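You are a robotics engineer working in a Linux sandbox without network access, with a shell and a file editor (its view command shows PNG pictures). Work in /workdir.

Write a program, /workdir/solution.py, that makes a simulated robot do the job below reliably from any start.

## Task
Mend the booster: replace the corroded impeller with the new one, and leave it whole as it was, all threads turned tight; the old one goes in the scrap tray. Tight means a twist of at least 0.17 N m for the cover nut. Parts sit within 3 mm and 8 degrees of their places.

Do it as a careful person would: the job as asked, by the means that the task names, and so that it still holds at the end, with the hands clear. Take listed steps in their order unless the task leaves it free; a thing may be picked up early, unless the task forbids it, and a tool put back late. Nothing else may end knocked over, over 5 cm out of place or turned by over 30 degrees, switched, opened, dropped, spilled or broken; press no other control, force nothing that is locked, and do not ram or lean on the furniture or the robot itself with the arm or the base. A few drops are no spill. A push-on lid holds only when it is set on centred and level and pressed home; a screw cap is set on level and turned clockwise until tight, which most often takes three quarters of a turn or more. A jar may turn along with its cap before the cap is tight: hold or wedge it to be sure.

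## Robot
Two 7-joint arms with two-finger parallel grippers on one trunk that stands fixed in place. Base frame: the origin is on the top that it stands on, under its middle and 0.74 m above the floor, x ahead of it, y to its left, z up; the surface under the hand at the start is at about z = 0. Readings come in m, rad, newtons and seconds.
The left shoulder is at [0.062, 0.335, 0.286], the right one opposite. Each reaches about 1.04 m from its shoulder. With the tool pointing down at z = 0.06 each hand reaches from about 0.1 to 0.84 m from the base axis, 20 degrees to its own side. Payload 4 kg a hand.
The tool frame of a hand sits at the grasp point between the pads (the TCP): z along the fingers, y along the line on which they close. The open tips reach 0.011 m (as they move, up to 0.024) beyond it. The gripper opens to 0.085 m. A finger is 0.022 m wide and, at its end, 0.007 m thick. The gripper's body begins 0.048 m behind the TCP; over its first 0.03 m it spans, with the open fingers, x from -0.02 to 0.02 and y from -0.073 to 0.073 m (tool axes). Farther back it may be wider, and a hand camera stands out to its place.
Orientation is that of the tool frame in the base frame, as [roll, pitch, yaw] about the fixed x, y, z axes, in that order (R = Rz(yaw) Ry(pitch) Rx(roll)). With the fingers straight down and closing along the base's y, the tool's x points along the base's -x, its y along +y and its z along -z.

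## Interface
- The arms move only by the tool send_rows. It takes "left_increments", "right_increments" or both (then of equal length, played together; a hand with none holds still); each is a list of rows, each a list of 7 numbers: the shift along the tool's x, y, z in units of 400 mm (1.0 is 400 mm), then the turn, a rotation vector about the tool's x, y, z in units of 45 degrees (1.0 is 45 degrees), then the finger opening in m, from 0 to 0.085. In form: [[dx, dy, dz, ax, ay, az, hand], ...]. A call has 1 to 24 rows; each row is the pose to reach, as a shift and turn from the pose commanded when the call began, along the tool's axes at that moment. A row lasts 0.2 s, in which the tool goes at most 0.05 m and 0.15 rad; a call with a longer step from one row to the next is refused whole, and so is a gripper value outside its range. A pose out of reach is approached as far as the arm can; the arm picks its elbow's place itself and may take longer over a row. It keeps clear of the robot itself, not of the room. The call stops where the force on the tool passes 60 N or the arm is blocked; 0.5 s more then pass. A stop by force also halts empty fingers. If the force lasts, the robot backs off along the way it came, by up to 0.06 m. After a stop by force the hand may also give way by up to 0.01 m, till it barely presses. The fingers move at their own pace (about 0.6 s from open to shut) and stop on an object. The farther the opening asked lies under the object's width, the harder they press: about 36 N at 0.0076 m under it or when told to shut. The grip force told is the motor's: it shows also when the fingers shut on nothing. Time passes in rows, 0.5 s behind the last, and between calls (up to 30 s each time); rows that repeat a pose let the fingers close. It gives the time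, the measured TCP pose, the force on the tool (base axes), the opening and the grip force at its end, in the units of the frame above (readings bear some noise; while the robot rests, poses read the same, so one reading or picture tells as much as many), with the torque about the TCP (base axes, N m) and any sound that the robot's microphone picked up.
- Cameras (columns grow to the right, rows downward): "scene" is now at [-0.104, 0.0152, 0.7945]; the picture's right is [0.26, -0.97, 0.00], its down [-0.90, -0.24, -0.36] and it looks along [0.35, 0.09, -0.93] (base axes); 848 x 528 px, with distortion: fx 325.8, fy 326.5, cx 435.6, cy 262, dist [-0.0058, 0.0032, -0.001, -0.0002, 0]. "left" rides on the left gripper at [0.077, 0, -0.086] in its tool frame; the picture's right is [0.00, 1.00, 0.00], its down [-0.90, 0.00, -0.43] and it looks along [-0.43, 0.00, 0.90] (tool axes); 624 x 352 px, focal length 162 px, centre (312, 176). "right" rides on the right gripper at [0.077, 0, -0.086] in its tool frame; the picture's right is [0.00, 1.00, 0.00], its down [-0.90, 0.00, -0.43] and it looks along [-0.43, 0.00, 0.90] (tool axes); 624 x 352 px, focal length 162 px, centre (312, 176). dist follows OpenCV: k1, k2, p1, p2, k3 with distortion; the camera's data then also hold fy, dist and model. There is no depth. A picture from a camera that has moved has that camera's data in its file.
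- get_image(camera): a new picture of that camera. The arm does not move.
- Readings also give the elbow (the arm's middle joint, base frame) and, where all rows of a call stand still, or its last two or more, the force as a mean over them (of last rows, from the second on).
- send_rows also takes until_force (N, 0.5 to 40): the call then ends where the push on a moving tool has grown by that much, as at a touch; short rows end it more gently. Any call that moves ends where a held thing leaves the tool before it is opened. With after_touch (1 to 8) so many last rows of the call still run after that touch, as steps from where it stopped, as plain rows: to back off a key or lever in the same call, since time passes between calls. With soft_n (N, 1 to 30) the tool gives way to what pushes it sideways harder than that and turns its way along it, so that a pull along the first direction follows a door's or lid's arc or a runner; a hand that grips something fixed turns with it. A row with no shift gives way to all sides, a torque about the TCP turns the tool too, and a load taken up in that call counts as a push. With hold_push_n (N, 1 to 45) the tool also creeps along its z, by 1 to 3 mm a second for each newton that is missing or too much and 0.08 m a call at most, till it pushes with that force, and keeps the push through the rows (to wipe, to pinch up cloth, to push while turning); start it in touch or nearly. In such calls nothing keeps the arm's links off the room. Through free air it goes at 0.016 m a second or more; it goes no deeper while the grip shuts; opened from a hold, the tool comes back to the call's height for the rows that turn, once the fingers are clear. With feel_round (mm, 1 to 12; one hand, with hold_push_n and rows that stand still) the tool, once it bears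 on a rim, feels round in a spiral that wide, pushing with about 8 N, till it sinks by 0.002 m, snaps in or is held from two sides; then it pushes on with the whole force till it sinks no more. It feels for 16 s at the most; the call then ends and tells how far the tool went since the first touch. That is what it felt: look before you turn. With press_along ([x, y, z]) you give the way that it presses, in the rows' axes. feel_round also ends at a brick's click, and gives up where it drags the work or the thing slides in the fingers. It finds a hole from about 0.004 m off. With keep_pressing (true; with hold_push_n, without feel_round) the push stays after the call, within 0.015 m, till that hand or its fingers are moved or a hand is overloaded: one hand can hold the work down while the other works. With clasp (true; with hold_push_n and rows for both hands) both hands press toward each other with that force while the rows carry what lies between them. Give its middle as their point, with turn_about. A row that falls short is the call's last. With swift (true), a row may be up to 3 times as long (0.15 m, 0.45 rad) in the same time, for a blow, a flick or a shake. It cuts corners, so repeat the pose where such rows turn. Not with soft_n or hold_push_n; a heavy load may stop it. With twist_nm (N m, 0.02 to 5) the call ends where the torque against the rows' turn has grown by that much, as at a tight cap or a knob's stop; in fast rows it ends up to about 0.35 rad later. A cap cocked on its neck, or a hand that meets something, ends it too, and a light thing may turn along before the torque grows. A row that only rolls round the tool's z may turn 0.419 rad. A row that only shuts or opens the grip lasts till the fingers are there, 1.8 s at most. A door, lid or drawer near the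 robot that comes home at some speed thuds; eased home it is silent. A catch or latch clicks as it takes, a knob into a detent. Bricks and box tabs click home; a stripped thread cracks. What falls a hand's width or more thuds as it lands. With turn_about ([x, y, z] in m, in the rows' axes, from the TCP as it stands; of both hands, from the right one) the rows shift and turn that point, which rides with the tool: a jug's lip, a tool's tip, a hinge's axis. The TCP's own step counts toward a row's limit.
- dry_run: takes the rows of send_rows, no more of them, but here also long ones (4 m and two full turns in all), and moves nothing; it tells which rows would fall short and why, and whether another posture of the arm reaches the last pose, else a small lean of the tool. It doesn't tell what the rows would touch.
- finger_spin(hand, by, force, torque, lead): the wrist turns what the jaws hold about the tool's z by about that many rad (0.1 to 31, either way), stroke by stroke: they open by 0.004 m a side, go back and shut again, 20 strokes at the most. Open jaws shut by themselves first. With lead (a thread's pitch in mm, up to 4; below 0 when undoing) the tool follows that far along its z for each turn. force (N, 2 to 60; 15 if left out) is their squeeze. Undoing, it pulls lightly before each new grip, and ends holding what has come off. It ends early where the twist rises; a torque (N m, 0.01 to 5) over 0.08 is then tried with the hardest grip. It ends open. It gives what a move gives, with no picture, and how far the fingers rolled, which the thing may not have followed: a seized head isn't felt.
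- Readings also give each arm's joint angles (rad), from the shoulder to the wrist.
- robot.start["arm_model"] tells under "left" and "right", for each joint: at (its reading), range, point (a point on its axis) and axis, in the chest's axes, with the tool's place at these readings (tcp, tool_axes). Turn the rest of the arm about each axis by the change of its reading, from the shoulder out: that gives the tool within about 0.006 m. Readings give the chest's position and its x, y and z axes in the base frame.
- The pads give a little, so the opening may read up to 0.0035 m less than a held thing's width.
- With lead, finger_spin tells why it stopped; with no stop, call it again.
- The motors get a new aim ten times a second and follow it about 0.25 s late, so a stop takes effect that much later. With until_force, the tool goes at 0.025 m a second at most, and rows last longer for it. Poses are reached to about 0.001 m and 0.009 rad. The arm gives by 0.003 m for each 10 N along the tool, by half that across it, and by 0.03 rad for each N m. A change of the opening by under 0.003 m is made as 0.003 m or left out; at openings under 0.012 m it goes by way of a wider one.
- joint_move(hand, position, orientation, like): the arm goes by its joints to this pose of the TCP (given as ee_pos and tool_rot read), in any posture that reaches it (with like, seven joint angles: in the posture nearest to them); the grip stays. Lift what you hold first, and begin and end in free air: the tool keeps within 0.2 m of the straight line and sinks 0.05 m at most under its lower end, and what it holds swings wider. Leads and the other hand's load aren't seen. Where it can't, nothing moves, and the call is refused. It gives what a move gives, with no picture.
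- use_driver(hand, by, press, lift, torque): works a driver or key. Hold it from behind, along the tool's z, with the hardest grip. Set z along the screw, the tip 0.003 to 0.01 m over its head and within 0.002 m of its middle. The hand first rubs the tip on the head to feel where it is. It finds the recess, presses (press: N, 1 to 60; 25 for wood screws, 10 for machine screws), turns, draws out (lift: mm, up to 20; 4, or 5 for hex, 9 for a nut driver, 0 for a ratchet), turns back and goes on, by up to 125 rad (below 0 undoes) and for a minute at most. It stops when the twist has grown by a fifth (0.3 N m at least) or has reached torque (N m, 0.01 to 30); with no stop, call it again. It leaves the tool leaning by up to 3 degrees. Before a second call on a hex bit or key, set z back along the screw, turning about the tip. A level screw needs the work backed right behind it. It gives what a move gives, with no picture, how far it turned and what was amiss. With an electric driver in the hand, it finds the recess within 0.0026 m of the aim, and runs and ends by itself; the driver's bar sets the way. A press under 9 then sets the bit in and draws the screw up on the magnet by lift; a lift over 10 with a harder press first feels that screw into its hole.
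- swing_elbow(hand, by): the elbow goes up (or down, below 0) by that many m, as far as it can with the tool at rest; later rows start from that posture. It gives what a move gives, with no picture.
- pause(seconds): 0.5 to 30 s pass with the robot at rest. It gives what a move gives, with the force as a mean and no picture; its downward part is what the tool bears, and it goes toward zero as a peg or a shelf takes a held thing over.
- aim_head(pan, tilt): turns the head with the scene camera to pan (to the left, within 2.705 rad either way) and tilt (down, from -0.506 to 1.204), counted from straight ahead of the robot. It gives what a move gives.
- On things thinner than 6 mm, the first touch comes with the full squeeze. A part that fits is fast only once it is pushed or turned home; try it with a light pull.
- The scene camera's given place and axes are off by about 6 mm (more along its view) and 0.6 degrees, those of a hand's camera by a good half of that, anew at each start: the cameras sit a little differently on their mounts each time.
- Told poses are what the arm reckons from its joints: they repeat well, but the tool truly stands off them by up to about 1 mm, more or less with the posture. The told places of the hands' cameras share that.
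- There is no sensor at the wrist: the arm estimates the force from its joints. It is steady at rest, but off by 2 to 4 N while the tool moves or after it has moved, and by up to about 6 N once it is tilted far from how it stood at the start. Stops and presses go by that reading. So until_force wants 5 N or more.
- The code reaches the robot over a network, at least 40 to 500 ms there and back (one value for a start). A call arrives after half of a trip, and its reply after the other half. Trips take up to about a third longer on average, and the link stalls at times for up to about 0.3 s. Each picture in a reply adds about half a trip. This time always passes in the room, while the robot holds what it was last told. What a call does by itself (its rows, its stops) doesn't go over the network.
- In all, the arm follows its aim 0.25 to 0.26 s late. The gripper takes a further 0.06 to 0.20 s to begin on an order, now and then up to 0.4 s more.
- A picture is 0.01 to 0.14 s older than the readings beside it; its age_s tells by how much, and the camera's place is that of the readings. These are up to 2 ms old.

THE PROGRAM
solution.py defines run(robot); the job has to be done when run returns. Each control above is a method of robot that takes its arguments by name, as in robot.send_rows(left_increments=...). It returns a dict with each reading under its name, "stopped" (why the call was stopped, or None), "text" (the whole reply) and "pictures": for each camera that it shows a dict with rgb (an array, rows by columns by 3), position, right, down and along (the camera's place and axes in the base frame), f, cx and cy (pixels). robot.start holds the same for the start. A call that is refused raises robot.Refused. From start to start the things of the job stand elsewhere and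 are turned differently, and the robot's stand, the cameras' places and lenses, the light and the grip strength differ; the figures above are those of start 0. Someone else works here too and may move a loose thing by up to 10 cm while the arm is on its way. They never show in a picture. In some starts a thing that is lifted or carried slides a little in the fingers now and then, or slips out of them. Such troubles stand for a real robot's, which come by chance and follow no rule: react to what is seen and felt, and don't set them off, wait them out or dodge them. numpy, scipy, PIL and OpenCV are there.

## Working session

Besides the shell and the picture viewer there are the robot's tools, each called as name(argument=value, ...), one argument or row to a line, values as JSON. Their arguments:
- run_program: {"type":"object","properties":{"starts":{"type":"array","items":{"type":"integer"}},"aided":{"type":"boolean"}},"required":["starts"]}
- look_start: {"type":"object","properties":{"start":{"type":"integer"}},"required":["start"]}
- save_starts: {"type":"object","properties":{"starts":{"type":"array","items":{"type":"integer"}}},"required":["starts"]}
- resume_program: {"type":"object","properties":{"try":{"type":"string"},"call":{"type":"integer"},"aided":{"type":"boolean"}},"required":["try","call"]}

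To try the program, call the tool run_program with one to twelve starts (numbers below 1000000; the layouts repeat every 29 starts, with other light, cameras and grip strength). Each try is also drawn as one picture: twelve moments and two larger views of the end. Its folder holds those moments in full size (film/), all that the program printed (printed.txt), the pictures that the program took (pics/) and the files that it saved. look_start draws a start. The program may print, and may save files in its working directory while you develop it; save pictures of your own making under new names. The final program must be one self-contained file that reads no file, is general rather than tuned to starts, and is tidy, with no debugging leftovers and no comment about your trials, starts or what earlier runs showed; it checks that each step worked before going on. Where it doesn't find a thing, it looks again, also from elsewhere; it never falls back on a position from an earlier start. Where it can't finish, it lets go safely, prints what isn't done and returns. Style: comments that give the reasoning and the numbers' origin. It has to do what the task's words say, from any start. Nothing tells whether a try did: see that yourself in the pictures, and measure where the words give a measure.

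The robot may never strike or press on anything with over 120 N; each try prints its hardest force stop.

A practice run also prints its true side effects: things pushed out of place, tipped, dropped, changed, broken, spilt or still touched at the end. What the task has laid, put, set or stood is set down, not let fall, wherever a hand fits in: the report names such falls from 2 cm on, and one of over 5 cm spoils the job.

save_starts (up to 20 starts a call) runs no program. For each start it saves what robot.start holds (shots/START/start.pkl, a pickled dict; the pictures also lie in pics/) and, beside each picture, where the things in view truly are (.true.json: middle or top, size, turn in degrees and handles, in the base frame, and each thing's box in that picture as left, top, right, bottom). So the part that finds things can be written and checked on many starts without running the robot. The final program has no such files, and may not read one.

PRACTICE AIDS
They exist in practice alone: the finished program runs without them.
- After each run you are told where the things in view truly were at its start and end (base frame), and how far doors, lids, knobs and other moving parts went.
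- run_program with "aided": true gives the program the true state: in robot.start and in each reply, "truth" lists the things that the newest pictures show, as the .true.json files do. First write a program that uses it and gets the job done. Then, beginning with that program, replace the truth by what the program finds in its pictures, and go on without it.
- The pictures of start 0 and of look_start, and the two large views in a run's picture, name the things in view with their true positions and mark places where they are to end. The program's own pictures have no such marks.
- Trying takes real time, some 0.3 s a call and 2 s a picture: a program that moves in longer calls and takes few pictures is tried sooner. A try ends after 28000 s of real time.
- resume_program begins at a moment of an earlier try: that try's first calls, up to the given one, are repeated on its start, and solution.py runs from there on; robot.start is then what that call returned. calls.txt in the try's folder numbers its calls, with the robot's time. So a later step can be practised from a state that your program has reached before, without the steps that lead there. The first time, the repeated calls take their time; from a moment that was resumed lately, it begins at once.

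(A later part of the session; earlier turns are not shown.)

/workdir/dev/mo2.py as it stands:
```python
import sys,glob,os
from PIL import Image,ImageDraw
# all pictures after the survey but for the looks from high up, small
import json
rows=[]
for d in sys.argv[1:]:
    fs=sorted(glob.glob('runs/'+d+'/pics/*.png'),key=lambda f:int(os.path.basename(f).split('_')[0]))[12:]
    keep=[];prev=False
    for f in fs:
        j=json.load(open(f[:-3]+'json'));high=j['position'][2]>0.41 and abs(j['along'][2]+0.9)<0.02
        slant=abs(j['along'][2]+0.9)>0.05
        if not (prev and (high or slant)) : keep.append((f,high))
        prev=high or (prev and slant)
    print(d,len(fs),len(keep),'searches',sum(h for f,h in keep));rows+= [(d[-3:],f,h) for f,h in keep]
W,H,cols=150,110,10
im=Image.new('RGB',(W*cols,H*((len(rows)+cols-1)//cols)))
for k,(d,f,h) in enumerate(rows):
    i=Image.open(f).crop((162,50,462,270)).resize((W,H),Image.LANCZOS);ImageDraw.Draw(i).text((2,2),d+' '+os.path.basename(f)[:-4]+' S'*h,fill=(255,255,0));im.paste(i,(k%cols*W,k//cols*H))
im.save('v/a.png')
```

```bash
cd /workdir && python3 dev/mo2.py 052_start231; sed -n 480,900p src/d_job.py
```

```text
052_start231 74 48 searches 6
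        hold.part.centre, hold.part.yaw, hold.part.tip = now.centre, now.yaw, np.zeros(3)
        arm.set_fingers(arm.width + PLAY)
        arm.shift_up(HOVER)

    def set_down(self, spots, costs, but=()):
        """Lower the part by touch at the best of these spots and let go. Returns whether it did.

        The hand leans to bring the part as near upright as it can. One that is still
        tipped, but past its balance, rolls upright as it is let go.
        """
        arm, hold = self.arm, self.arm.hold
        poses, totals = [], []
        for lean in {np.clip(hold.lean, -lean, lean) for lean in LEANS}:
            rise = UP * hold.resting(lean)
            for (spot, cost), winding in product(zip(spots, costs), np.linspace(-2.1, 2.1, 7)):
                poses.append(hold.pose_for(spot + rise, arm.neutral(spot) + winding, lean))
                totals.append(cost + 0.002 * abs(winding - arm.winding(arm.pose) / 2)
                              + 0.1 * abs(lean - hold.lean))
        pose = self.choose(poses, totals, arm.width + PLAY, [hold.part, *but])
        if pose is None:
            return False
        # A part that has slid hangs up to some 8 mm lower than it is thought to, and a disc
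        # that has swung round between the pads by nearly its diameter.
        slack = 0.06 if hold.dangles or abs(arm.width - hold.width) > 0.007 else 0.012
        self.travel(pose.lifted(slack + 0.028))
        touched = arm.touch_down(pose.point[2] - 0.01, force=6)
        # One that dangles gives way too softly to be felt, and rests on its rim by now.
        if (touched or hold.dangles) and arm.pose.point[2] < pose.point[2] + slack:
            self.release()
            hold.part.centre[2] = spots[0][2] + hold.part.kind.height / 2
            return True
        arm.shift_up(0.04)
        return False

    def put_aside(self):
        """Stand the part in the hand on bare bench near the pump, with room to take it again."""
        bench, hold = self.bench, self.arm.hold
        cells = bench.cells[::2, ::2]
        room = bench.room_round([hold.part])[::2, ::2] - hold.part.kind.radius
        # Ahead of the pump is best: what falls on the way then rolls away from the bench's edge.
        costs = 0.06 * apart(cells, self.axis + 0.1 * toward(0)) - 0.5 * np.minimum(room, 0.04)
        usable = (room > 0.01) & (cells[..., 0] > 0.08) & (apart(cells, self.axis) > 0.16)
        for arm in (self.arm, self.worker):
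            usable &= (apart(cells, arm.shoulder) > 0.285) & (apart(cells, arm.shoulder) < 0.62)
        for spot in self.bad_spots:
            costs += 0.02 * (apart(cells, spot) < 0.03)
        for _ in range(4):
            best = np.argsort(costs[usable])[:150]
            if self.set_down(cells[usable][best], costs[usable][best]):
                return
            usable &= apart(cells, self.arm.pose.point) > 0.06
        raise Trouble(f'there is no room to put the {hold.part.name} down')

    def bring(self, part, heading=None):
        """Carry a part from the bench to just above its seat, turned to fit it."""
        arm, seat = self.arm, self.seats[part]
        self.pick(part)
        if abs(arm.hold.lean) > 0.01:
            self.put_aside()
            self.pick(part, leans=[0.0])
        self.take(part, self.see_in_hand(0.004, np.inf))
        if heading is None:
            # The cover goes back the way round that it was, if the wrist allows.
            heading = arm.unwound(seat.yaw - arm.hold.yaw, self.axis)
            if part is not self.cover or abs(heading - arm.neutral(self.axis)) > 1.8:
                heading = arm.unwound(heading, self.axis, part.kind.period)
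        self.travel(arm.hold.pose_for(seat.centre + UP * 0.05, heading))
        self.check_hold()
        return heading

    # -------- the nuts

    def stroke(self, nut):
        """The widest range of headings through which the hand can turn a nut on its stud."""
        headings = self.arm.neutral(nut.centre) + np.linspace(-2.25, 2.25, 46)
        gaps = self.bench.clearance([grasp_pose(nut, heading) for heading in headings],
                                    NUT.width + PLAY, but=self.parts, pump=False).min(axis=1)
        runs, count = ndimage.label(gaps > 0.008)
        if count == 0:
            raise Trouble(f'there is no room to turn the {nut.name}')
        free = headings[runs == np.argmax(np.bincount(runs)[1:]) + 1]
        return free[0], free[-1]

    def comes_free(self):
        """Pull 4 mm. A loose nut comes along; one on its thread holds the hand with some 12 N."""
        arm, before = self.arm, self.arm.pose.point[2]
        arm.shift_up(0.004)
        if arm.pose.point[2] - before > 0.001 and arm.force[2] > -6:
            return True
        arm.shift_up(-0.004)
        return False

    def unscrew(self, nut):
        """Turn a nut off its stud, with a light pull before each new grip, and put it aside."""
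        arm, (first, last) = self.arm, self.stroke(nut)
        grasp = grasp_pose(nut, first)
        self.travel(grasp.lifted(0.035), NUT.width + PLAY)
        arm.settle(grasp.lifted(0.02))
        if arm.touch_down(grasp.point[2], force=10):
            raise Trouble(f'the fingers met something above the {nut.name}')
        arm.settle(grasp)
        for _ in np.arange(0, 1.5 * THREAD_TURNS * TURN, last - first):
            arm.roll(first - last, SHUT, PITCH)
            if arm.empty:
                raise Astray(nut, 'is gone from its stud')
            if self.comes_free():
                self.take(nut, replace(nut, centre=nut.centre + arm.pose.point - grasp.point))
                return self.put_aside()
            arm.roll(last - first, NUT.width + PLAY)
        raise Trouble(f'the {nut.name} does not come off')

    def take_off(self, nut):
        if self.seated(nut):
            self.unscrew(nut)

    def start_nut(self, nut, first, last):
        """Stand a nut on its stud and turn it till the thread holds it."""
        arm, seat = self.arm, self.seats[nut]
        self.bring(nut, last)
        start = seat.centre + UP * THREAD_TURNS * PITCH
        for shift in [np.zeros(3), *circle(0.002, 3)]:
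            pose = arm.hold.pose_for(start + shift, last)
            arm.settle(pose.lifted(0.008))
            if not arm.touch_down(pose.point[2] - 0.004, force=6):
                continue
            arm.shift_up(-0.0015)   # presses with about 5 N
            arm.roll(last - first, SHUT, PITCH)
            arm.shift_up(0.0015)
            if not self.comes_free():
                arm.hold, nut.centre = None, seat.centre
                return
            arm.shift_up(0.008)
        raise Trouble(f'the {nut.name} does not take the thread')

    def is_tight(self):
        """Twist the nut a little and open the fingers, to see what twist the wrist sheds.

        The reading's offset drops out of that, which leaves it true to about 0.03 N m; the
        job asks for 0.17. How much the pads pass on before they slip depends on how they
        meet the nut's twelve lobes, so the steps cover more than one lobe.
        """
        for _ in range(10):
            self.arm.roll(0.07, SHUT, PITCH)
            twist = self.arm.twist
            self.arm.set_fingers(NUT.width + PLAY)
            if twist - self.arm.twist > 0.24:
                return True
        return False

    def screw_on(self, nut):
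        """Start a nut, run it down stroke by stroke, and prove that it is tight."""
        arm, seat = self.arm, self.seats[nut]
        first, last = self.stroke(seat)
        if self.seated(nut):
            turns = THREAD_TURNS
            self.travel(grasp_pose(seat, last).lifted(0.035), NUT.width + PLAY)
        else:
            self.start_nut(nut, first, last)
            turns = (last - first) / TURN

        arm.roll(arm.pose.heading - last, NUT.width + PLAY)
        arm.settle(grasp_pose(seat, last).lifted(max(THREAD_TURNS - turns, 0) * PITCH))
        while turns < 2 * THREAD_TURNS:
            # The reading scatters by some 0.15 N m, so a lower stop would end free strokes.
            stopped = arm.roll(last - first, SHUT, PITCH, twist_nm=0.35)
            turns += (last - arm.pose.heading) / TURN
            if stopped or turns > THREAD_TURNS + 0.3:
                arm.roll(arm.pose.heading - (first + last) / 2 - 0.3, NUT.width + PLAY)
                if self.is_tight():
                    arm.shift_up(0.035)
                    if turns > THREAD_TURNS - 1.5:
                        return
                    self.unscrew(nut)
                    raise Astray(nut, 'jammed before it was down')
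            arm.roll(arm.pose.heading - last, NUT.width + PLAY)
        raise Trouble(f'the {nut.name} does not get tight')

    # -------- the cover and the impellers

    def hover_over_seat(self, part):
        """Go to just above a part's seat, turned square to it. Returns the heading."""
        seat = self.seats[part]
        heading = self.arm.unwound(seat.yaw + TURN / 2, self.axis, part.kind.period)
        self.travel(grasp_pose(seat, heading).lifted(0.035), part.kind.width + PLAY)
        return heading

    def draw_off(self, part, heading):
        """Grip a part in its seat and lift it slowly off the studs or the shaft."""
        self.grip(part, grasp_pose(part, heading), part.kind.width)
        self.arm.shift_up(0.03, step=0.005)

    def lift_cover(self):
        if self.seated(self.cover):
            self.draw_off(self.cover, self.hover_over_seat(self.cover))
            self.put_aside()

    def lay_in_tray(self):
        """The tray is loose too, so see it again before the impeller goes into it."""
        for _ in range(3):
            # From this far, and this far ahead, it shows whole above the fingers and their load.
            before, view = self.tray.centre, self.look_at(self.tray.centre, 0.2, ahead=0.03)
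            if not view or not self.spot_again(self.tray, view):
                raise Astray(self.tray, 'is not where it was')
            if apart(self.tray.centre, before) < 0.03:
                floor = at_height(self.tray.centre, TRAY_FLOOR)
                if self.set_down([floor], [0.0], but=[self.tray]):
                    return
        raise Trouble('the corroded impeller could not be laid in the tray')

    def scrap_old(self):
        """Draw the corroded impeller off the shaft, lay it in the tray, and see that it is in."""
        arm, old = self.arm, self.old
        if self.seated(old):
            heading = self.hover_over_seat(old)
            seen = measure(arm.look(), old, 0.003)
            if not seen:
                raise Trouble('the corroded impeller is not to be seen in the pump')
            # Its bore shows how the shaft stands. Square to the pump is the finer measure.
            if abs(seen.yaw - old.yaw) > 0.06:
                self.seats[self.new].yaw = seen.yaw
            self.draw_off(old, heading)
            self.lay_in_tray()
        elif not self.scrapped(old):
            self.pick(old)
            self.lay_in_tray()
        view = self.look_at(old.centre, 0.1) or arm.look()
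        if not self.spot_again(old, view):
            raise Astray(old, 'is not to be seen in the tray')
        # A ring round it is half red or more in the tray, and a third red at most beside it.
        if view.sample(view.colours['red'], old.centre + circle(0.036)).mean() < 0.4:
            raise Astray(self.tray, 'is not round the corroded impeller')

    def fit(self, part):
        """Lower the new impeller onto the shaft, or the cover onto the studs.

        Both go in from about 1.2 mm and 2 degrees off. If they miss they stop 12 mm or
        more too high, and the hand tries a little turned or to one side.
        """
        arm, seat = self.arm, self.seats[part]
        heading = self.bring(part)
        twist = 0.03 if part is self.cover else 0.06
        tries = [(np.zeros(3), turn) for turn in (0, twist, -twist)]
        tries += [(shift, 0) for shift in circle(0.0015, 6)]
        for shift, turn in tries:
            pose = arm.hold.pose_for(seat.centre + shift, heading + turn)
            arm.settle(pose.lifted(0.021))
            arm.touch_down(pose.point[2] - 0.004, force=8)
            if arm.pose.point[2] < pose.point[2] + 0.003:
                self.release()
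                part.centre = seat.centre
                return
            arm.shift_up(0.006)
            self.check_hold()
        raise Trouble(f'the {part.name} does not go home')

    # -------- the whole

    def back_off(self):
        """After a mishap: get the hand empty and free, without letting anything fall."""
        arm = self.arm
        if self.bench is None:
            return
        if arm.hold:
            # It may be the arm's posture that is in the way.
            try:
                self.put_aside()
            except Astray:
                raise
            except Trouble:
                arm.park()
                self.put_aside()
        else:
            arm.set_fingers(max(arm.opening, arm.width + PLAY))
            arm.park()

    def steps(self):
        yield 'find the pump, the new impeller and the tray', self.survey
        for nut in self.nuts:
            yield f'take the {nut.name} off', partial(self.take_off, nut)
        yield 'take the cover off', self.lift_cover
        yield 'lay the corroded impeller in the tray', self.scrap_old
        for part in (self.new, self.cover):
            yield f'fit the {part.name}', partial(self.fit, part)
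        for nut in self.nuts:
            yield f'screw the {nut.name} tight', partial(self.screw_on, nut)

    def attempt(self, step):
        """Try a step till it works. Returns None, or the last trouble if it never does."""
        troubles = []
        while len(troubles) < 20 and sum(isinstance(each, Lost) for each in troubles) < 2:
            try:
                if troubles:
                    self.back_off()
                for part in reversed(self.parts):
                    if part in self.strays:
                        self.retrieve(part)
                self.use(self.worker)
                return step()
            except (Trouble, self.robot.Refused) as trouble:
                troubles.append(trouble)
                if isinstance(trouble, Astray):
                    self.strays.add(trouble.part)
                if self.arm and self.arm.hold:
                    self.strays.add(self.arm.hold.part)
        return troubles[-1]


def run(robot):
    job = Job(robot)
    steps = list(job.steps())
    for number, (_, step) in enumerate(steps):
        trouble = job.attempt(step)
        if trouble:
            print(f'Stopped, as {trouble}. Not done:', '; '.join(n for n, _ in steps[number:]))
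            with suppress(Trouble, robot.Refused):
                job.back_off()
            break
    else:
        print('The booster is mended.')
    if job.arm:
        job.arm.park()
```

View /workdir/v/a.png

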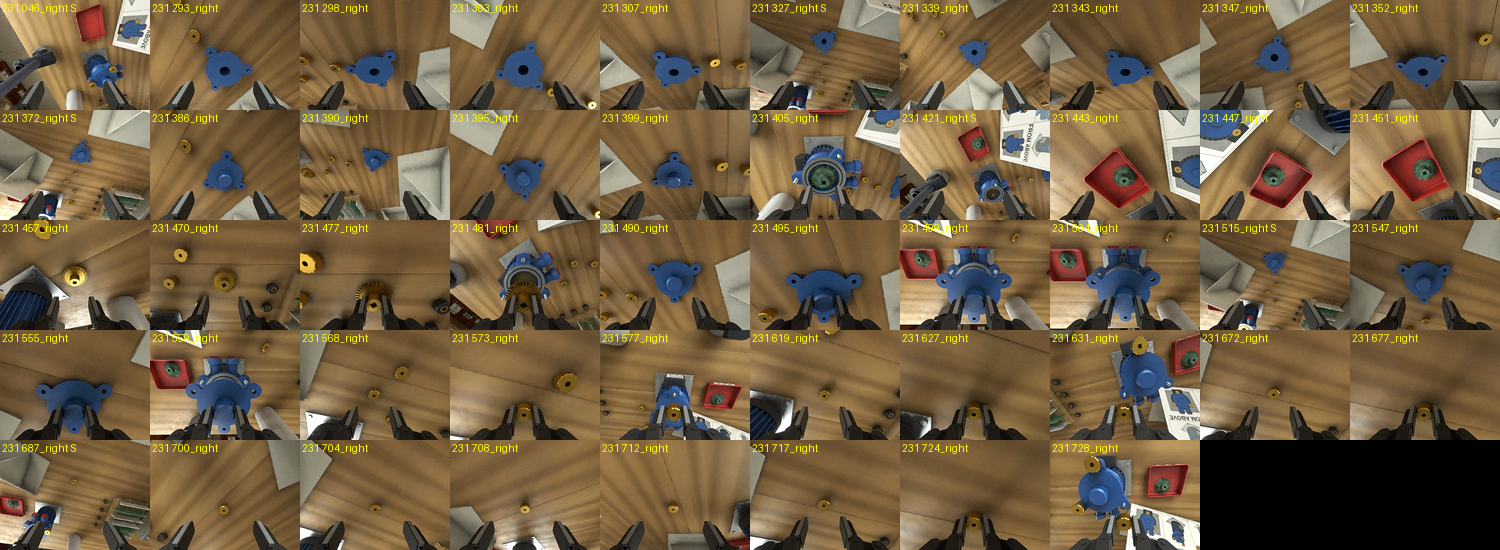

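```bash
cd /workdir && sed -n 1,3p runs/052_start231/calls.txt | cut -c1-300; sed -n 400,458p runs/052_start231/calls.txt | cut -c1-260
```

```text
1 5.2 s send_rows
2 7.2 s send_rows
3 9.7 s joint_move
400 883.4 s pause
401 883.6 s get_image
402 884.1 s dry_run
403 889.0 s send_rows
404 889.8 s send_rows
405 890.9 s pause
406 891.0 s get_image
407 892.1 s send_rows
408 895.9 s send_rows
409 897.4 s send_rows
410 898.5 s dry_run
411 903.4 s send_rows
412 904.2 s send_rows
413 907.3 s send_rows
414 908.4 s send_rows
415 909.6 s send_rows
416 909.7 s dry_run
417 912.8 s send_rows
418 913.9 s pause
419 914.0 s get_image
420 915.0 s send_rows
421 915.8 s send_rows
422 916.6 s send_rows
423 920.4 s send_rows
424 922.1 s send_rows
425 923.2 s pause
426 923.3 s get_image
427 928.3 s send_rows
428 929.1 s send_rows
429 930.2 s pause
430 930.3 s get_image
431 931.5 s send_rows
432 933.8 s send_rows
433 934.8 s send_rows
434 936.0 s send_rows
435 936.2 s dry_run
436 939.6 s send_rows
437 940.7 s pause
438 940.9 s get_image
439 942.0 s send_rows
440 945.6 s send_rows
441 947.3 s send_rows
442 948.4 s pause
443 948.5 s get_image
444 953.6 s send_rows
445 955.4 s send_rows
446 956.5 s pause
447 956.6 s get_image
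448 957.8 s send_rows
449 959.0 s send_rows
450 959.8 s send_rows
451 960.9 s pause
452 961.0 s get_image
453 961.7 s dry_run
454 966.6 s send_rows
455 969.6 s send_rows
456 972.8 s send_rows
457 973.8 s send_rows
458 975.0 s send_rows
```

```bash
cd /workdir && cat src/c_arm.py
```

```text
# ---------------------------------------------------------------- moving

@dataclass(frozen=True)
class Hold:
    """How a part sits in the hand."""
    part: Part
    offset: np.ndarray  # of its centre from the TCP, in tool axes
    yaw: float          # its yaw less the tool's heading
    lean: float         # the tool's lean at which it is upright
    width: float        # between the pads
    dangles: bool = False   # whether it may swing round the pads, up to 0.06 m aside

    def carried(self, pose):
        """The part as it should be with the tool at this pose."""
        return replace(self.part, centre=pose.point + pose.axes @ self.offset,
                       yaw=pose.heading + self.yaw, tip=pose.axes[:, 1] * (pose.lean - self.lean))

    def pose_for(self, centre, heading, lean=0.0):
        pose = Pose(centre, heading, lean)
        return pose.moved(-pose.axes @ self.offset)

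    def resting(self, lean):
        """Height of its centre when it rests on something, with the tool at this lean."""
        part = self.carried(Pose(UP, 0.0, lean))
        return part.centre[2] - part.base


class Arm:
    """One arm: its readings, its camera and its plain moves."""

    def __init__(self, robot, side):
        self.robot, self.side = robot, side
        self.sign = 1 if side == 'left' else -1
        self.shoulder = np.add(robot.start['arm_model'][side]['point'][1],
                               robot.start['chest position'])
        self.mount = np.zeros(6)
        self.hold = None
        self.bad_grasps = set()     # those tried since the last one that worked
        self.read(robot.start)
        self.opening = min(self.width, WIDE)

    def read(self, reply):
        point = np.array(reply[self.side + '_ee_pos'])
        self.axes = Rotation.from_euler('xyz', reply[self.side + '_tool_rot']).as_matrix()
        # Joint 7 tells which way the wrist is wound: it is near zero at the neutral heading.
        wound = self.neutral(point) - self.sign * reply[self.side + '_joint angles'][6]
        heading = wound + fold(np.arctan2(self.axes[0, 1], -self.axes[1, 1]) - wound)
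        self.pose = Pose(point, heading, np.arctan2(self.axes[2, 0], -self.axes[2, 2]))
        self.width = reply[self.side + '_grip_width']
        self.force = np.array(reply[self.side + '_contact_force'])
        self.twist = reply[self.side + '_wrist_torque'][2]

    @property
    def empty(self):
        """Whether the fingers have shut further than the thinnest disc, of 7 mm, lets them."""
        return self.width < 0.003

    def neutral(self, point):
        """The heading straight away from the shoulder, which leaves the wrist unwound."""
        return np.arctan2(point[1] - self.shoulder[1], point[0] - self.shoulder[0])

    def unwound(self, heading, point, period=TURN):
        """The equivalent heading that is nearest to neutral at this point."""
        return self.neutral(point) + fold(heading - self.neutral(point), period)

    def winding(self, pose):
        return pose.heading - self.neutral(pose.point)

    def stretch(self, pose):
        return np.linalg.norm(pose.point - WRIST * pose.axes[:, 2] - self.shoulder)

    def reaches(self, pose, spare=0.0):
        """Whether the arm can take this pose with its elbow up.

        Where the wrist would have to bend backward, or a joint of it nears its end, the
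        arm swings its elbow down toward the bench instead.
        """
        axes = pose.axes
        wrist = pose.point - WRIST * axes[:, 2]
        stretch, bearing = np.linalg.norm(wrist - self.shoulder), self.neutral(wrist)
        if not REACH[0] + spare < stretch < REACH[1] - spare:
            return False
        slope = np.arcsin((wrist - self.shoulder)[2] / stretch) - np.arccos(
            (FOREARM ** 2 + stretch ** 2 - UPPER_ARM ** 2) / (2 * FOREARM * stretch))
        forearm = np.cos(slope) * toward(bearing) + np.sin(slope) * UP
        hinge = np.cross(axes[:, 2], forearm)
        swivel = np.arccos(hinge @ toward(bearing - TURN / 4) / (np.linalg.norm(hinge) + 1e-9))
        bend = np.arccos(axes[:, 2] @ forearm)
        winding = self.winding(pose)
        roll = winding + fold(np.arctan2(-hinge @ axes[:, 0], hinge @ axes[:, 1]) - winding)
        return swivel < 1.35 and bend < 2.0 and abs(roll) < 2.9

    def raised(self, pose, z):
        """The pose at this height, drawn in if the arm is too short for it there."""
        pose = pose.at_height(z)
        while self.stretch(pose) >= REACH[1]:
            pose = pose.moved(-0.01 * toward(self.neutral(pose.point)))
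        return pose

    def way_up(self, pose, z):
        """The two corners on the way from a pose to this height, where the tool ends upright.

        It keeps its lean, which may be what keeps it clear, as far up as the wrist allows.
        """
        turn = pose
        for height in np.linspace(pose.point[2], z, 20):
            if not self.reaches(self.raised(pose, height)):
                break
            turn = self.raised(pose, height)
        return [turn, self.raised(replace(turn, lean=0.0), z)]

    def look(self):
        """A picture, taken at rest, as the arm may creep by 1 mm after a move."""
        self.read(self.robot.pause(seconds=0.5))
        picture = self.robot.get_image(camera=self.side)['pictures'][self.side]
        return View(picture, self.mount, self.width)

    def row(self, shift=(0, 0, 0), turn=(0, 0, 0)):
        return [*np.divide(shift, 0.4), *np.divide(turn, TURN / 8), self.opening]

    def rows_to(self, poses):
        return [self.row(self.axes.T @ (pose.point - self.pose.point),
                         Rotation.from_matrix(self.axes.T @ pose.axes).as_rotvec())
                for pose in poses]

    def send(self, rows, **stops):
        """Play rows. Returns whether a stop ended them early."""
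        reply = self.robot.send_rows(**{self.side + '_increments': rows}, **stops)
        self.read(reply)
        if self.hold and self.empty:
            part, last, self.hold = self.hold.part, self.hold.carried(self.pose), None
            part.centre, part.yaw = at_height(last.centre, part.kind.height / 2), last.yaw
            raise Astray(part, 'slipped out of the hand')
        if 'out of reach' in reply['text']:
            raise Trouble('a pose was out of reach')
        return bool(reply['stopped'])

    def follow(self, poses):
        """Go through free air. Calls stay under half a turn, where a rotation vector flips."""
        for first in range(0, len(poses), 21):
            if self.send(self.rows_to(poses[first:first + 21])):
                raise Trouble('the arm was stopped on its way')

    def can_follow(self, poses):
        """Ask the robot, which also knows its joint limits and its own body."""
        keys = poses[::-int(np.ceil(len(poses) / 20))][::-1]
        return 'fall short' not in self.robot.dry_run(
            **{self.side + '_increments': self.rows_to(keys)})['text']

    def through(self, *corners):
        return [pose for ends in pairwise(corners) for pose in self.line(*ends)]

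    def line(self, start, goal):
        """Poses from start to goal: straight, but for a bend to keep 0.3 m off the shoulder."""
        ends = [[*pose.point, self.winding(pose), pose.lean] for pose in (start, goal)]
        way = np.linspace(*ends, 100)
        out = apart(way, self.shoulder)
        bend = np.maximum(min(0.3, out[0], out[-1]) / out - 1, 0)
        way[:, :2] += bend[:, None] * (way[:, :2] - self.shoulder[:2])
        way[:, 3] += self.neutral(way.T)
        # A row may go 0.05 m and 0.15 rad; parts are carried at half that speed.
        steps = np.diff(way, axis=0, prepend=way[:1])
        rows = np.cumsum(1e-6 + np.maximum(
            np.linalg.norm(steps[:, :3], axis=1) / (0.025 if self.hold else 0.045),
            np.linalg.norm(steps[:, 3:], axis=1) / 0.135))
        marks = np.linspace(0, rows[-1], int(np.ceil(rows[-1])) + 1)[1:]
        return [Pose(row[:3], *row[3:]) for row in interpolate.interp1d(rows, way, axis=0)(marks)]

    def park(self):
        """Go high and out on the arm's own side, elbow up and all joints far from their ends."""
        point = self.shoulder + (0.33, self.sign * 0.1, 0.14)
        goal = Pose(point, self.neutral(point))
        with suppress(Trouble):     # a joint at its end is what the next move cures
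            self.follow(self.through(self.pose, *self.way_up(self.pose, point[2]), goal))
        # A move by the joints may swing 0.2 m wide and sink 0.05 m, so it has to start high.
        if self.pose.point[2] > OVERVIEW - 0.01:
            with suppress(self.robot.Refused):
                self.read(self.robot.joint_move(
                    hand=self.side, position=point.tolist(), like=[-0.3, 0.2, 0, 1.5, 0, 1.4, 0],
                    orientation=Rotation.from_matrix(goal.axes).as_euler('xyz').tolist()))

    def settle(self, pose):
        """Go to a pose close by. A move ends up to 1 mm off, so try for half of that."""
        for _ in range(3):
            self.follow(self.line(self.pose, pose))
            if apart(self.pose.point, pose.point) < 0.0005:
                return

    def shift_up(self, rise, step=0.02, **stops):
        """Go up or down from the pose last commanded, which holds in contact too."""
        count = min(24, int(np.ceil(abs(rise) / step)))
        shifts = np.linspace(0, rise * self.pose.up @ self.axes, count + 1)[1:]
        return self.send([self.row(shift) for shift in shifts], **stops)

    def touch_down(self, lowest, force=7):
        """Sink till the hand meets something, to `lowest` at most. Returns whether it did."""
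        return self.shift_up(lowest - self.pose.point[2], 0.004, until_force=force)

    def set_fingers(self, opening):
        self.opening = min(opening, WIDE)
        self.send([self.row()])

    def roll(self, angle, opening, pitch=0.0, **stops):
        """Set the fingers, then roll clockwise as seen from above, along a thread if given."""
        self.opening = opening
        angles = np.linspace(0, angle, int(np.ceil(abs(angle) / 0.41)) + 1)
        return self.send([self.row(UP * pitch * a / TURN, UP * a) for a in angles], **stops)


FINGERS = 8     # so many of the hand's balls, which come first, are its fingertips


def hand_shape(opening):
    """Balls (x, y, z, radius in tool axes) that wrap the hand."""
    half = opening / 2
    balls = [(x, side * (half + 0.004), z, 0.006)
             for x in (-0.006, 0.006) for side in (-1, 1) for z in (0.018, 0.0)]
    for side in (-1, 1):
        balls += [(0, side * (half + 0.014), -0.035, 0.018),    # finger links
                  (0, side * (0.04 + half / 3), -0.07, 0.02),   # knuckles
                  (0.062, side * 0.03, -0.155, 0.024)]          # housing on the wrist
    balls += [(0.08, 0, -0.097, 0.024), (-0.04, 0, -0.1, 0.022)]    # camera, box opposite
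    balls += [(0, 0, -0.07, 0.025), (0, 0, -WRIST, 0.055)]
    balls += [(0, 0, -z, 0.04) for z in np.arange(0.115, 0.28, 0.025)]
    return np.array(balls)


class Bench:
    """What stands in the hand's way: the pump, the robot, the loose parts and all else."""

    CELL = 0.01
    LAYERS = 30     # nothing on the bench is higher than the leaflets

    def __init__(self, axis, pipes, shoulders, parts):
        self.axis, self.parts = axis, parts
        self.cells = grid(axis, SURVEYED, self.CELL)
        self.empty = np.zeros((*self.cells.shape[:2], self.LAYERS), bool)
        self.loose = np.zeros(self.cells.shape[:2], bool)
        ahead, across = toward(pipes), toward(pipes + TURN / 4)
        # Upright cylinders (centre, radius, top), measured in side views.
        self.pump = [(axis, 0.053, COVER_SEAT)]
        for stud in axis + circle(STUD_CIRCLE, 3, pipes + TURN / 2):
            self.pump += [(stud, 0.012, COVER_SEAT), (stud, 0.003, STUD_TOP)]
        for side in (-1, 1):
            self.pump += [(axis + 0.065 * ahead + side * 0.025 * across, 0.02, 0.15),   # pipes
                          (axis - 0.062 * ahead + side * 0.017 * across, 0.023, 0.11)]  # box
        # The arms' feet; the head post's foot, the plate on it and its pole, which leans back.
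        self.body = [(shoulder, 0.05, 0.35) for shoulder in shoulders]
        self.body += [(np.zeros(3), 0.05, 0.07)]
        self.body += [(x * toward(0), 0.032, 0.105) for x in np.arange(-0.11, 0.06, 0.04)]
        self.body += [(-0.16 * z * toward(0), 0.03, z + 0.15) for z in np.arange(0.05, 0.7, 0.15)]

    def carve(self, views, loose=()):
        """Map the rest: space through which some view sees bare wood is empty.

        Loose parts in these views are left out of the map, as they are followed one by one.
        """
        voxels = self.cells[:, :, None] + (np.arange(self.LAYERS)[:, None] + 0.5) * self.CELL * UP
        for view in views:
            self.empty |= view.sample(view.bare_bench(self.axis), voxels) > 0.9
        for part in loose:
            self.loose |= apart(self.cells, part.centre) < part.kind.radius + 0.02
        # Things stand on the bench, so a column ends at its first empty voxel.
        heights = ndimage.grey_closing(np.cumprod(~self.empty, axis=2).sum(axis=2), 3) * self.CELL
        heights[self.loose & (heights < 0.15)] = 0
        self.floor_gap = ndimage.distance_transform_edt(heights == 0) * self.CELL
        # The cylinders fit the pump and the robot more closely than their outlines do.
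        heights[apart(self.cells, self.axis) < 0.115] = 0
        for centre, radius, _ in self.body:
            heights[apart(self.cells, centre) < radius + 0.03] = 0
        # A leaflet's top corners hang free, 7 cm from its struts, but above its own foot.
        levels = (np.arange(self.LAYERS) + 0.5) * self.CELL
        solid = ndimage.binary_dilation(levels < heights[..., None], np.ones((3, 3, 3)), 7,
                                        mask=~self.empty & (heights[..., None] > 0))
        under = np.cumsum(solid[..., ::-1], axis=2)[..., ::-1] > 0
        free = np.pad(~under, ((0, 0), (0, 0), (0, 10)), constant_values=True)
        self.gap = (ndimage.distance_transform_edt(free) - 0.5) * self.CELL

    def known(self, but=()):
        return [part for part in self.parts if part not in but and part.centre is not None]

    def room_round(self, but):
        """For each cell, the distance along the bench to whatever is nearest."""
        return np.min([self.floor_gap - self.CELL / 2]
                      + [apart(self.cells, part.centre) - part.kind.radius
                         for part in self.known(but)], axis=0)

    def clearance(self, poses, opening, hold=None, but=(), pump=True):
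        """For each pose, the gaps from the balls of the hand and its load to anything else."""
        balls = hand_shape(opening)
        hand = slice(FINGERS, len(balls))
        if hold:
            but, level = (*but, hold.part), Pose(np.zeros(3), 0.0)
            load = hold.carried(level).rims()[:, ::2].reshape(-1, 3) @ level.axes
            balls = np.vstack([balls, np.insert(load, 3, 0.06 * hold.dangles, axis=1)])
        points = np.array([pose.point + balls[:, :3] @ pose.axes.T for pose in poses])
        index = (points - self.cells[0, 0] - UP * self.CELL / 2) / self.CELL
        gaps = ndimage.map_coordinates(self.gap, np.moveaxis(index, 2, 0), order=1, mode='nearest')
        gaps[:, hand] = np.minimum(gaps[:, hand], points[:, hand, 2])
        loose = [(rim.mean(axis=0), apart(rim, rim.mean(axis=0)).max(), rim[:, 2].max())
                 for part in self.known(but) for rim in part.rims()]
        for centre, radius, top in self.body + loose + (self.pump if pump else []):
            out, over = apart(points, centre) - radius, points[..., 2] - top
            outside = np.hypot(np.maximum(out, 0), np.maximum(over, 0))
            gaps = np.minimum(gaps, outside + np.minimum(np.maximum(out, over), 0))
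        return gaps - balls[:, 3]
```

```bash
cd /workdir && cat src/a_head.py; cat build.sh; cat dev/mkres.py; ls dev
```

```text
"""Mend the booster pump: nuts off, cover off, impellers swapped, cover on, nuts tight.

The arm nearer the pump does the job. It first calibrates its hand camera on the three
nuts and maps the bench. Every loose part is looked at again just before it is gripped,
measured in the hand, checked for sliding before it is fitted, and set down by touch.
A part that slips out or is moved is searched for and stood upright again, and the other
arm fetches what the first cannot reach.

Lengths are in m, angles in rad, forces in N, all in the base frame.
"""
from contextlib import suppress
from dataclasses import dataclass, field, replace
from functools import partial
from itertools import pairwise, product

import cv2
import numpy as np
from scipy import interpolate, ndimage, optimize
from scipy.spatial.transform import Rotation

UP = np.array([0.0, 0.0, 1.0])
TURN = 2 * np.pi

# The pump, as measured in rectified pictures and by touch. Heights are above the bench.
STUD_CIRCLE = 0.054     # radius on which the three studs stand
STUD_TOP = 0.166
EAR = 0.024             # width of the cover's three round ears, which go over the studs
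COVER_SEAT = 0.150      # underside of the seated cover
NUT_SEAT = 0.158        # top of the cover's plate, underside of a tight nut
IMPELLER_SEAT = 0.1415  # underside of the seated impeller
BORE = 0.0084           # side of the impellers' square bore; the shaft's is 0.008
PITCH = 0.001           # of the studs' thread
THREAD_TURNS = 6.0      # from tight to free
TRAY_FLOOR = 0.004
TRAY_RIM = 0.028

# The hand and the arm.
WIDE = 0.085            # full opening
SHUT = 0.0              # asking for this opening gives the hardest grip
PLAY = 0.014            # open fingers pass a part with half of this to spare on either side
PAD_SPOT = 0.0185       # parts are held this far beyond the TCP, 5 mm short of the tips
WRIST = 0.309           # from the TCP back to the middle of the wrist (arm model)
UPPER_ARM, FOREARM = 0.421, 0.314
REACH = (0.265, 0.70)   # from shoulder to wrist, set by the range of the elbow
TWIST = 2.3             # heading either side of neutral; joint 7 ends at 3.05
LEANS = (0.0, 0.2, 0.35, 0.5, 0.65, 0.8, 0.9, 1.05)     # any more and the hand meets the bench
HOVER = 0.06            # the last look at a part is taken this far above its grasp
SURVEYED = 0.7          # the bench is mapped and searched this far round the pump
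FLOORS = (0.0, 0.03, 0.06, 0.11, 0.15)  # what falls may land on other things, or on the pump
OVERVIEW = 0.34         # TCP height for wide looks; the leaflets are 0.265 high


@dataclass(frozen=True)
class Kind:
    """One sort of part as it lies upright: a disc, with a handle on it for the fingers."""
    colour: str
    radius: float   # of its footprint
    body: float     # radius of the disc
    ledge: float    # height of the disc, which the fingertips have to stay above
    width: float    # of the handle: the hub, the knob, the whole nut
    height: float
    hold: float     # height of the pads' spot; the tips then stay 4 mm or more over the ledge
    period: float   # it looks the same after this turn


NUT = Kind('brass', 0.0125, 0.012, 0.0, 0.0245, 0.018, 0.0125, TURN)
COVER = Kind('blue', 0.066, 0.045, 0.008, 0.032, 0.031, 0.0245, TURN / 3)
NEW_IMPELLER = Kind('brass', 0.029, 0.0285, 0.007, 0.021, 0.023, 0.017, TURN / 4)
OLD_IMPELLER = replace(NEW_IMPELLER, colour='green')
TRAY = Kind('red', 0.085, 0.06, 0.0, 0.17, TRAY_RIM, 0.0, TURN / 2)


@dataclass(eq=False)
class Part:
    """A loose thing and how it lay when it was last seen."""
    name: str
    kind: Kind
    centre: np.ndarray = None
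    yaw: float = 0.0    # of the bore's sides, or of the cover's first ear
    tip: np.ndarray = field(default_factory=lambda: np.zeros(3))    # rotation from upright

    @property
    def base(self):
        return self.rims()[..., 2].min()

    @property
    def axis(self):
        return Rotation.from_rotvec(self.tip).apply(UP)

    def on_axis(self, height):
        return self.centre + self.axis * (height - self.kind.height / 2)

    def standing_on(self, floor):
        return replace(self, centre=self.centre + UP * (floor - self.base))

    def placed(self, points):
        """Where points are that are given from the middle of its underside, were it upright."""
        turn = Rotation.from_rotvec(self.tip).as_matrix()
        return self.centre + (points - UP * self.kind.height / 2) @ turn.T

    def rims(self):
        """For each of the cylinders that make it up, points round both its ends."""
        kind = self.kind
        # A nut is a head on a collar; it takes the thread only with the collar down.
        radius, step = (0.0065, 0.004) if kind is NUT else (kind.body, kind.ledge)
        solids = [(circle(kind.width / 2), step, kind.height), (circle(radius), 0, step)]
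        if kind is COVER:
            solids += [(ear + circle(EAR / 2), 0, step) for ear in circle(STUD_CIRCLE, 3, self.yaw)]
        return self.placed(np.array([cylinder(*solid) for solid in solids]))

    def mouths(self, top):
        """Where its holes come out, on its top or else on its underside."""
        if self.kind is COVER:
            return self.placed(circle(STUD_CIRCLE, 3, self.yaw) + UP * COVER.ledge * top)
        return self.placed(UP[None] * self.kind.height * top)


class Trouble(Exception):
    """A step did not work."""


class Lost(Trouble):
    """Neither arm finds a part where it can take it."""


class Astray(Trouble):
    """A part has fallen, is gone from its place, or cannot be taken as it lies."""

    def __init__(self, part, how):
        super().__init__(f'the {part.name} {how}')
        self.part = part


# ---------------------------------------------------------------- geometry

def fold(angle, period=TURN):
    """The equivalent angle that is nearest to zero."""
    return (angle + period / 2) % period - period / 2


def toward(angle):
    return np.array([np.cos(angle), np.sin(angle), 0.0])


def at_height(point, z):
    return np.array([point[0], point[1], z])


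def apart(a, b):
    """Distance along the bench."""
    return np.hypot(a[..., 0] - b[..., 0], a[..., 1] - b[..., 1])


def circle(radius, count=24, first=0.0):
    angles = first + np.arange(count) * TURN / count
    return radius * np.column_stack([np.cos(angles), np.sin(angles), np.zeros(count)])


def cylinder(rim, bottom, top):
    return np.vstack([rim + UP * bottom, rim + UP * top])


def square(side, yaw):
    """Points on the sides of a square, short of its corners, which blur."""
    edge = [(side / 2, along, 0.0) for along in np.linspace(-0.3, 0.3, 5) * BORE]
    return np.concatenate([Rotation.from_rotvec(UP * (yaw + k * TURN / 4)).apply(edge)
                           for k in range(4)])


def grid(centre, half, step):
    """A level square of points."""
    line = np.arange(-half, half + step / 2, step)
    x, y = np.meshgrid(line, line, indexing='ij')
    return centre + np.stack([x, y, np.zeros_like(x)], axis=-1)


def ramp(value, low, high):
    return np.clip((value - low) / (high - low), 0, 1)


def peak(scores):
    return np.unravel_index(np.argmax(scores), scores.shape)


@dataclass(frozen=True, eq=False)
class Pose:
    """A pose of the tool, fingers down.

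    The camera stands out toward `heading`, which is not wrapped, as the way that the
    wrist is wound matters. `lean` tips the tool about the closing line, camera up.
    """
    point: np.ndarray
    heading: float
    lean: float = 0.0

    @property
    def axes(self):
        ahead, across = toward(self.heading), toward(self.heading - TURN / 4)
        cos, sin = np.cos(self.lean), np.sin(self.lean)
        return np.column_stack([cos * ahead + sin * UP, across, sin * ahead - cos * UP])

    @property
    def up(self):
        """Up, and back if the hand leans, but more steeply: the space over its body is free."""
        return UP - 0.7 * np.sin(self.lean) * toward(self.heading)

    def moved(self, shift):
        return replace(self, point=self.point + shift)

    def lifted(self, rise):
        return self.moved(self.up * rise)

    def at_height(self, z):
        return self.lifted(z - self.point[2])


#!/bin/bash
# build.sh [final | "<inject dict>"]
cd /workdir; cat src/[a-z]_*.py > dev/sol.py
if [ "$1" = final ]; then cp dev/sol.py solution.py; else (cat dev/sol.py; sed "s/__INJECT__/${1:-dict()}/" dev/harness.py) > solution.py; fi
python3 -c "import ast;ast.parse(open('solution.py').read())" && wc -l dev/sol.py
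from lie import *
import base64,zlib,subprocess
C={'207':dict(run='038_start207',near=(0.25,-0.03),over=12,cal=(16,20,23,27),more=(32,35,39,43,46),tray=(0.256,0.113,0.014),new=(0.245,-0.198,0.0115),
    now=[(0.36,-0.158,0.009),(0.449,-0.15,0.009),(0.331,-0.209,0.009),(0.3,-0.1,0.0155),(0.258,0.111,0.0155),(0.25,-0.03,0.153),None],stray=3,first=7,last=8),
   '209':dict(run='038_start209',near=(0.2,-0.08),over=13,cal=(17,21,24,28),more=(33,37,40,44),tray=(0.21,0.12,0.014),new=(0.003,-0.126,0.0115),
    now=[(0.358,-0.301,0.009),(0.478,-0.261,0.009),(0.146,-0.08,0.009),None,None,None,None],stray=2,first=3,last=4)}[sys.argv[1]]
V=lambda n:View(rawpic(C['run'],n),np.zeros(6),0.085)
sc,ax,yaw=spot_pump(V(C['over']),np.array([*C['near'],0]),0.08)
axis,yaw,mount,mis=calibrate([V(n) for n in C['cal']],ax,yaw)
b=Bench(axis,0.0,[np.array([.062,.335,.286]),np.array([.062,-.335,.286])],[])
b.carve([View(rawpic(C['run'],n),mount,0.085) for n in (C['over'],*C['cal'],*C['more'])])
S=dict(C,axis=axis,yaw=yaw,mount=mount,empty=np.packbits(b.empty))
pickle.dump(S,open('/workdir/dev/state_%s.pkl'%sys.argv[1],'wb'))
subprocess.run(['/workdir/build.sh']+sys.argv[2:])
open('/workdir/solution.py','a').write(open('/workdir/dev/resume_tail.py').read()+'import base64,zlib\n_STATE=zlib.decompress(base64.b64decode(%r))\n'%base64.b64encode(zlib.compress(pickle.dumps(S))))
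col.py
data.py
drops.py
e1.py
e2.py
e3.py
e4.py
e5.py
extra.py
fake.py
final_038.py
final_051.py
harness.py
holds.py
keep.py
lg.sh
lie.py
lint.py
mkres.py
mo.py
mo2.py
resume_tail.py
sol.py
sol_new.py
src_026
src_031
src_038
state_207.pkl
state_209.pkl
sub.py
t1.py
t10.py
t11.py
t12.py
t13.py
t14.py
t15.py
t16.py
t17.py
t18.py
t19.py
t2.py
t20.py
t21.py
t22.py
t23.py
t24.py
t3.py
t30.py
t31.py
t32.py
t33.py
t34.py
t4.py
t5.py
t6.py
t7.py
t8.py
t9.py
vis0.py
```

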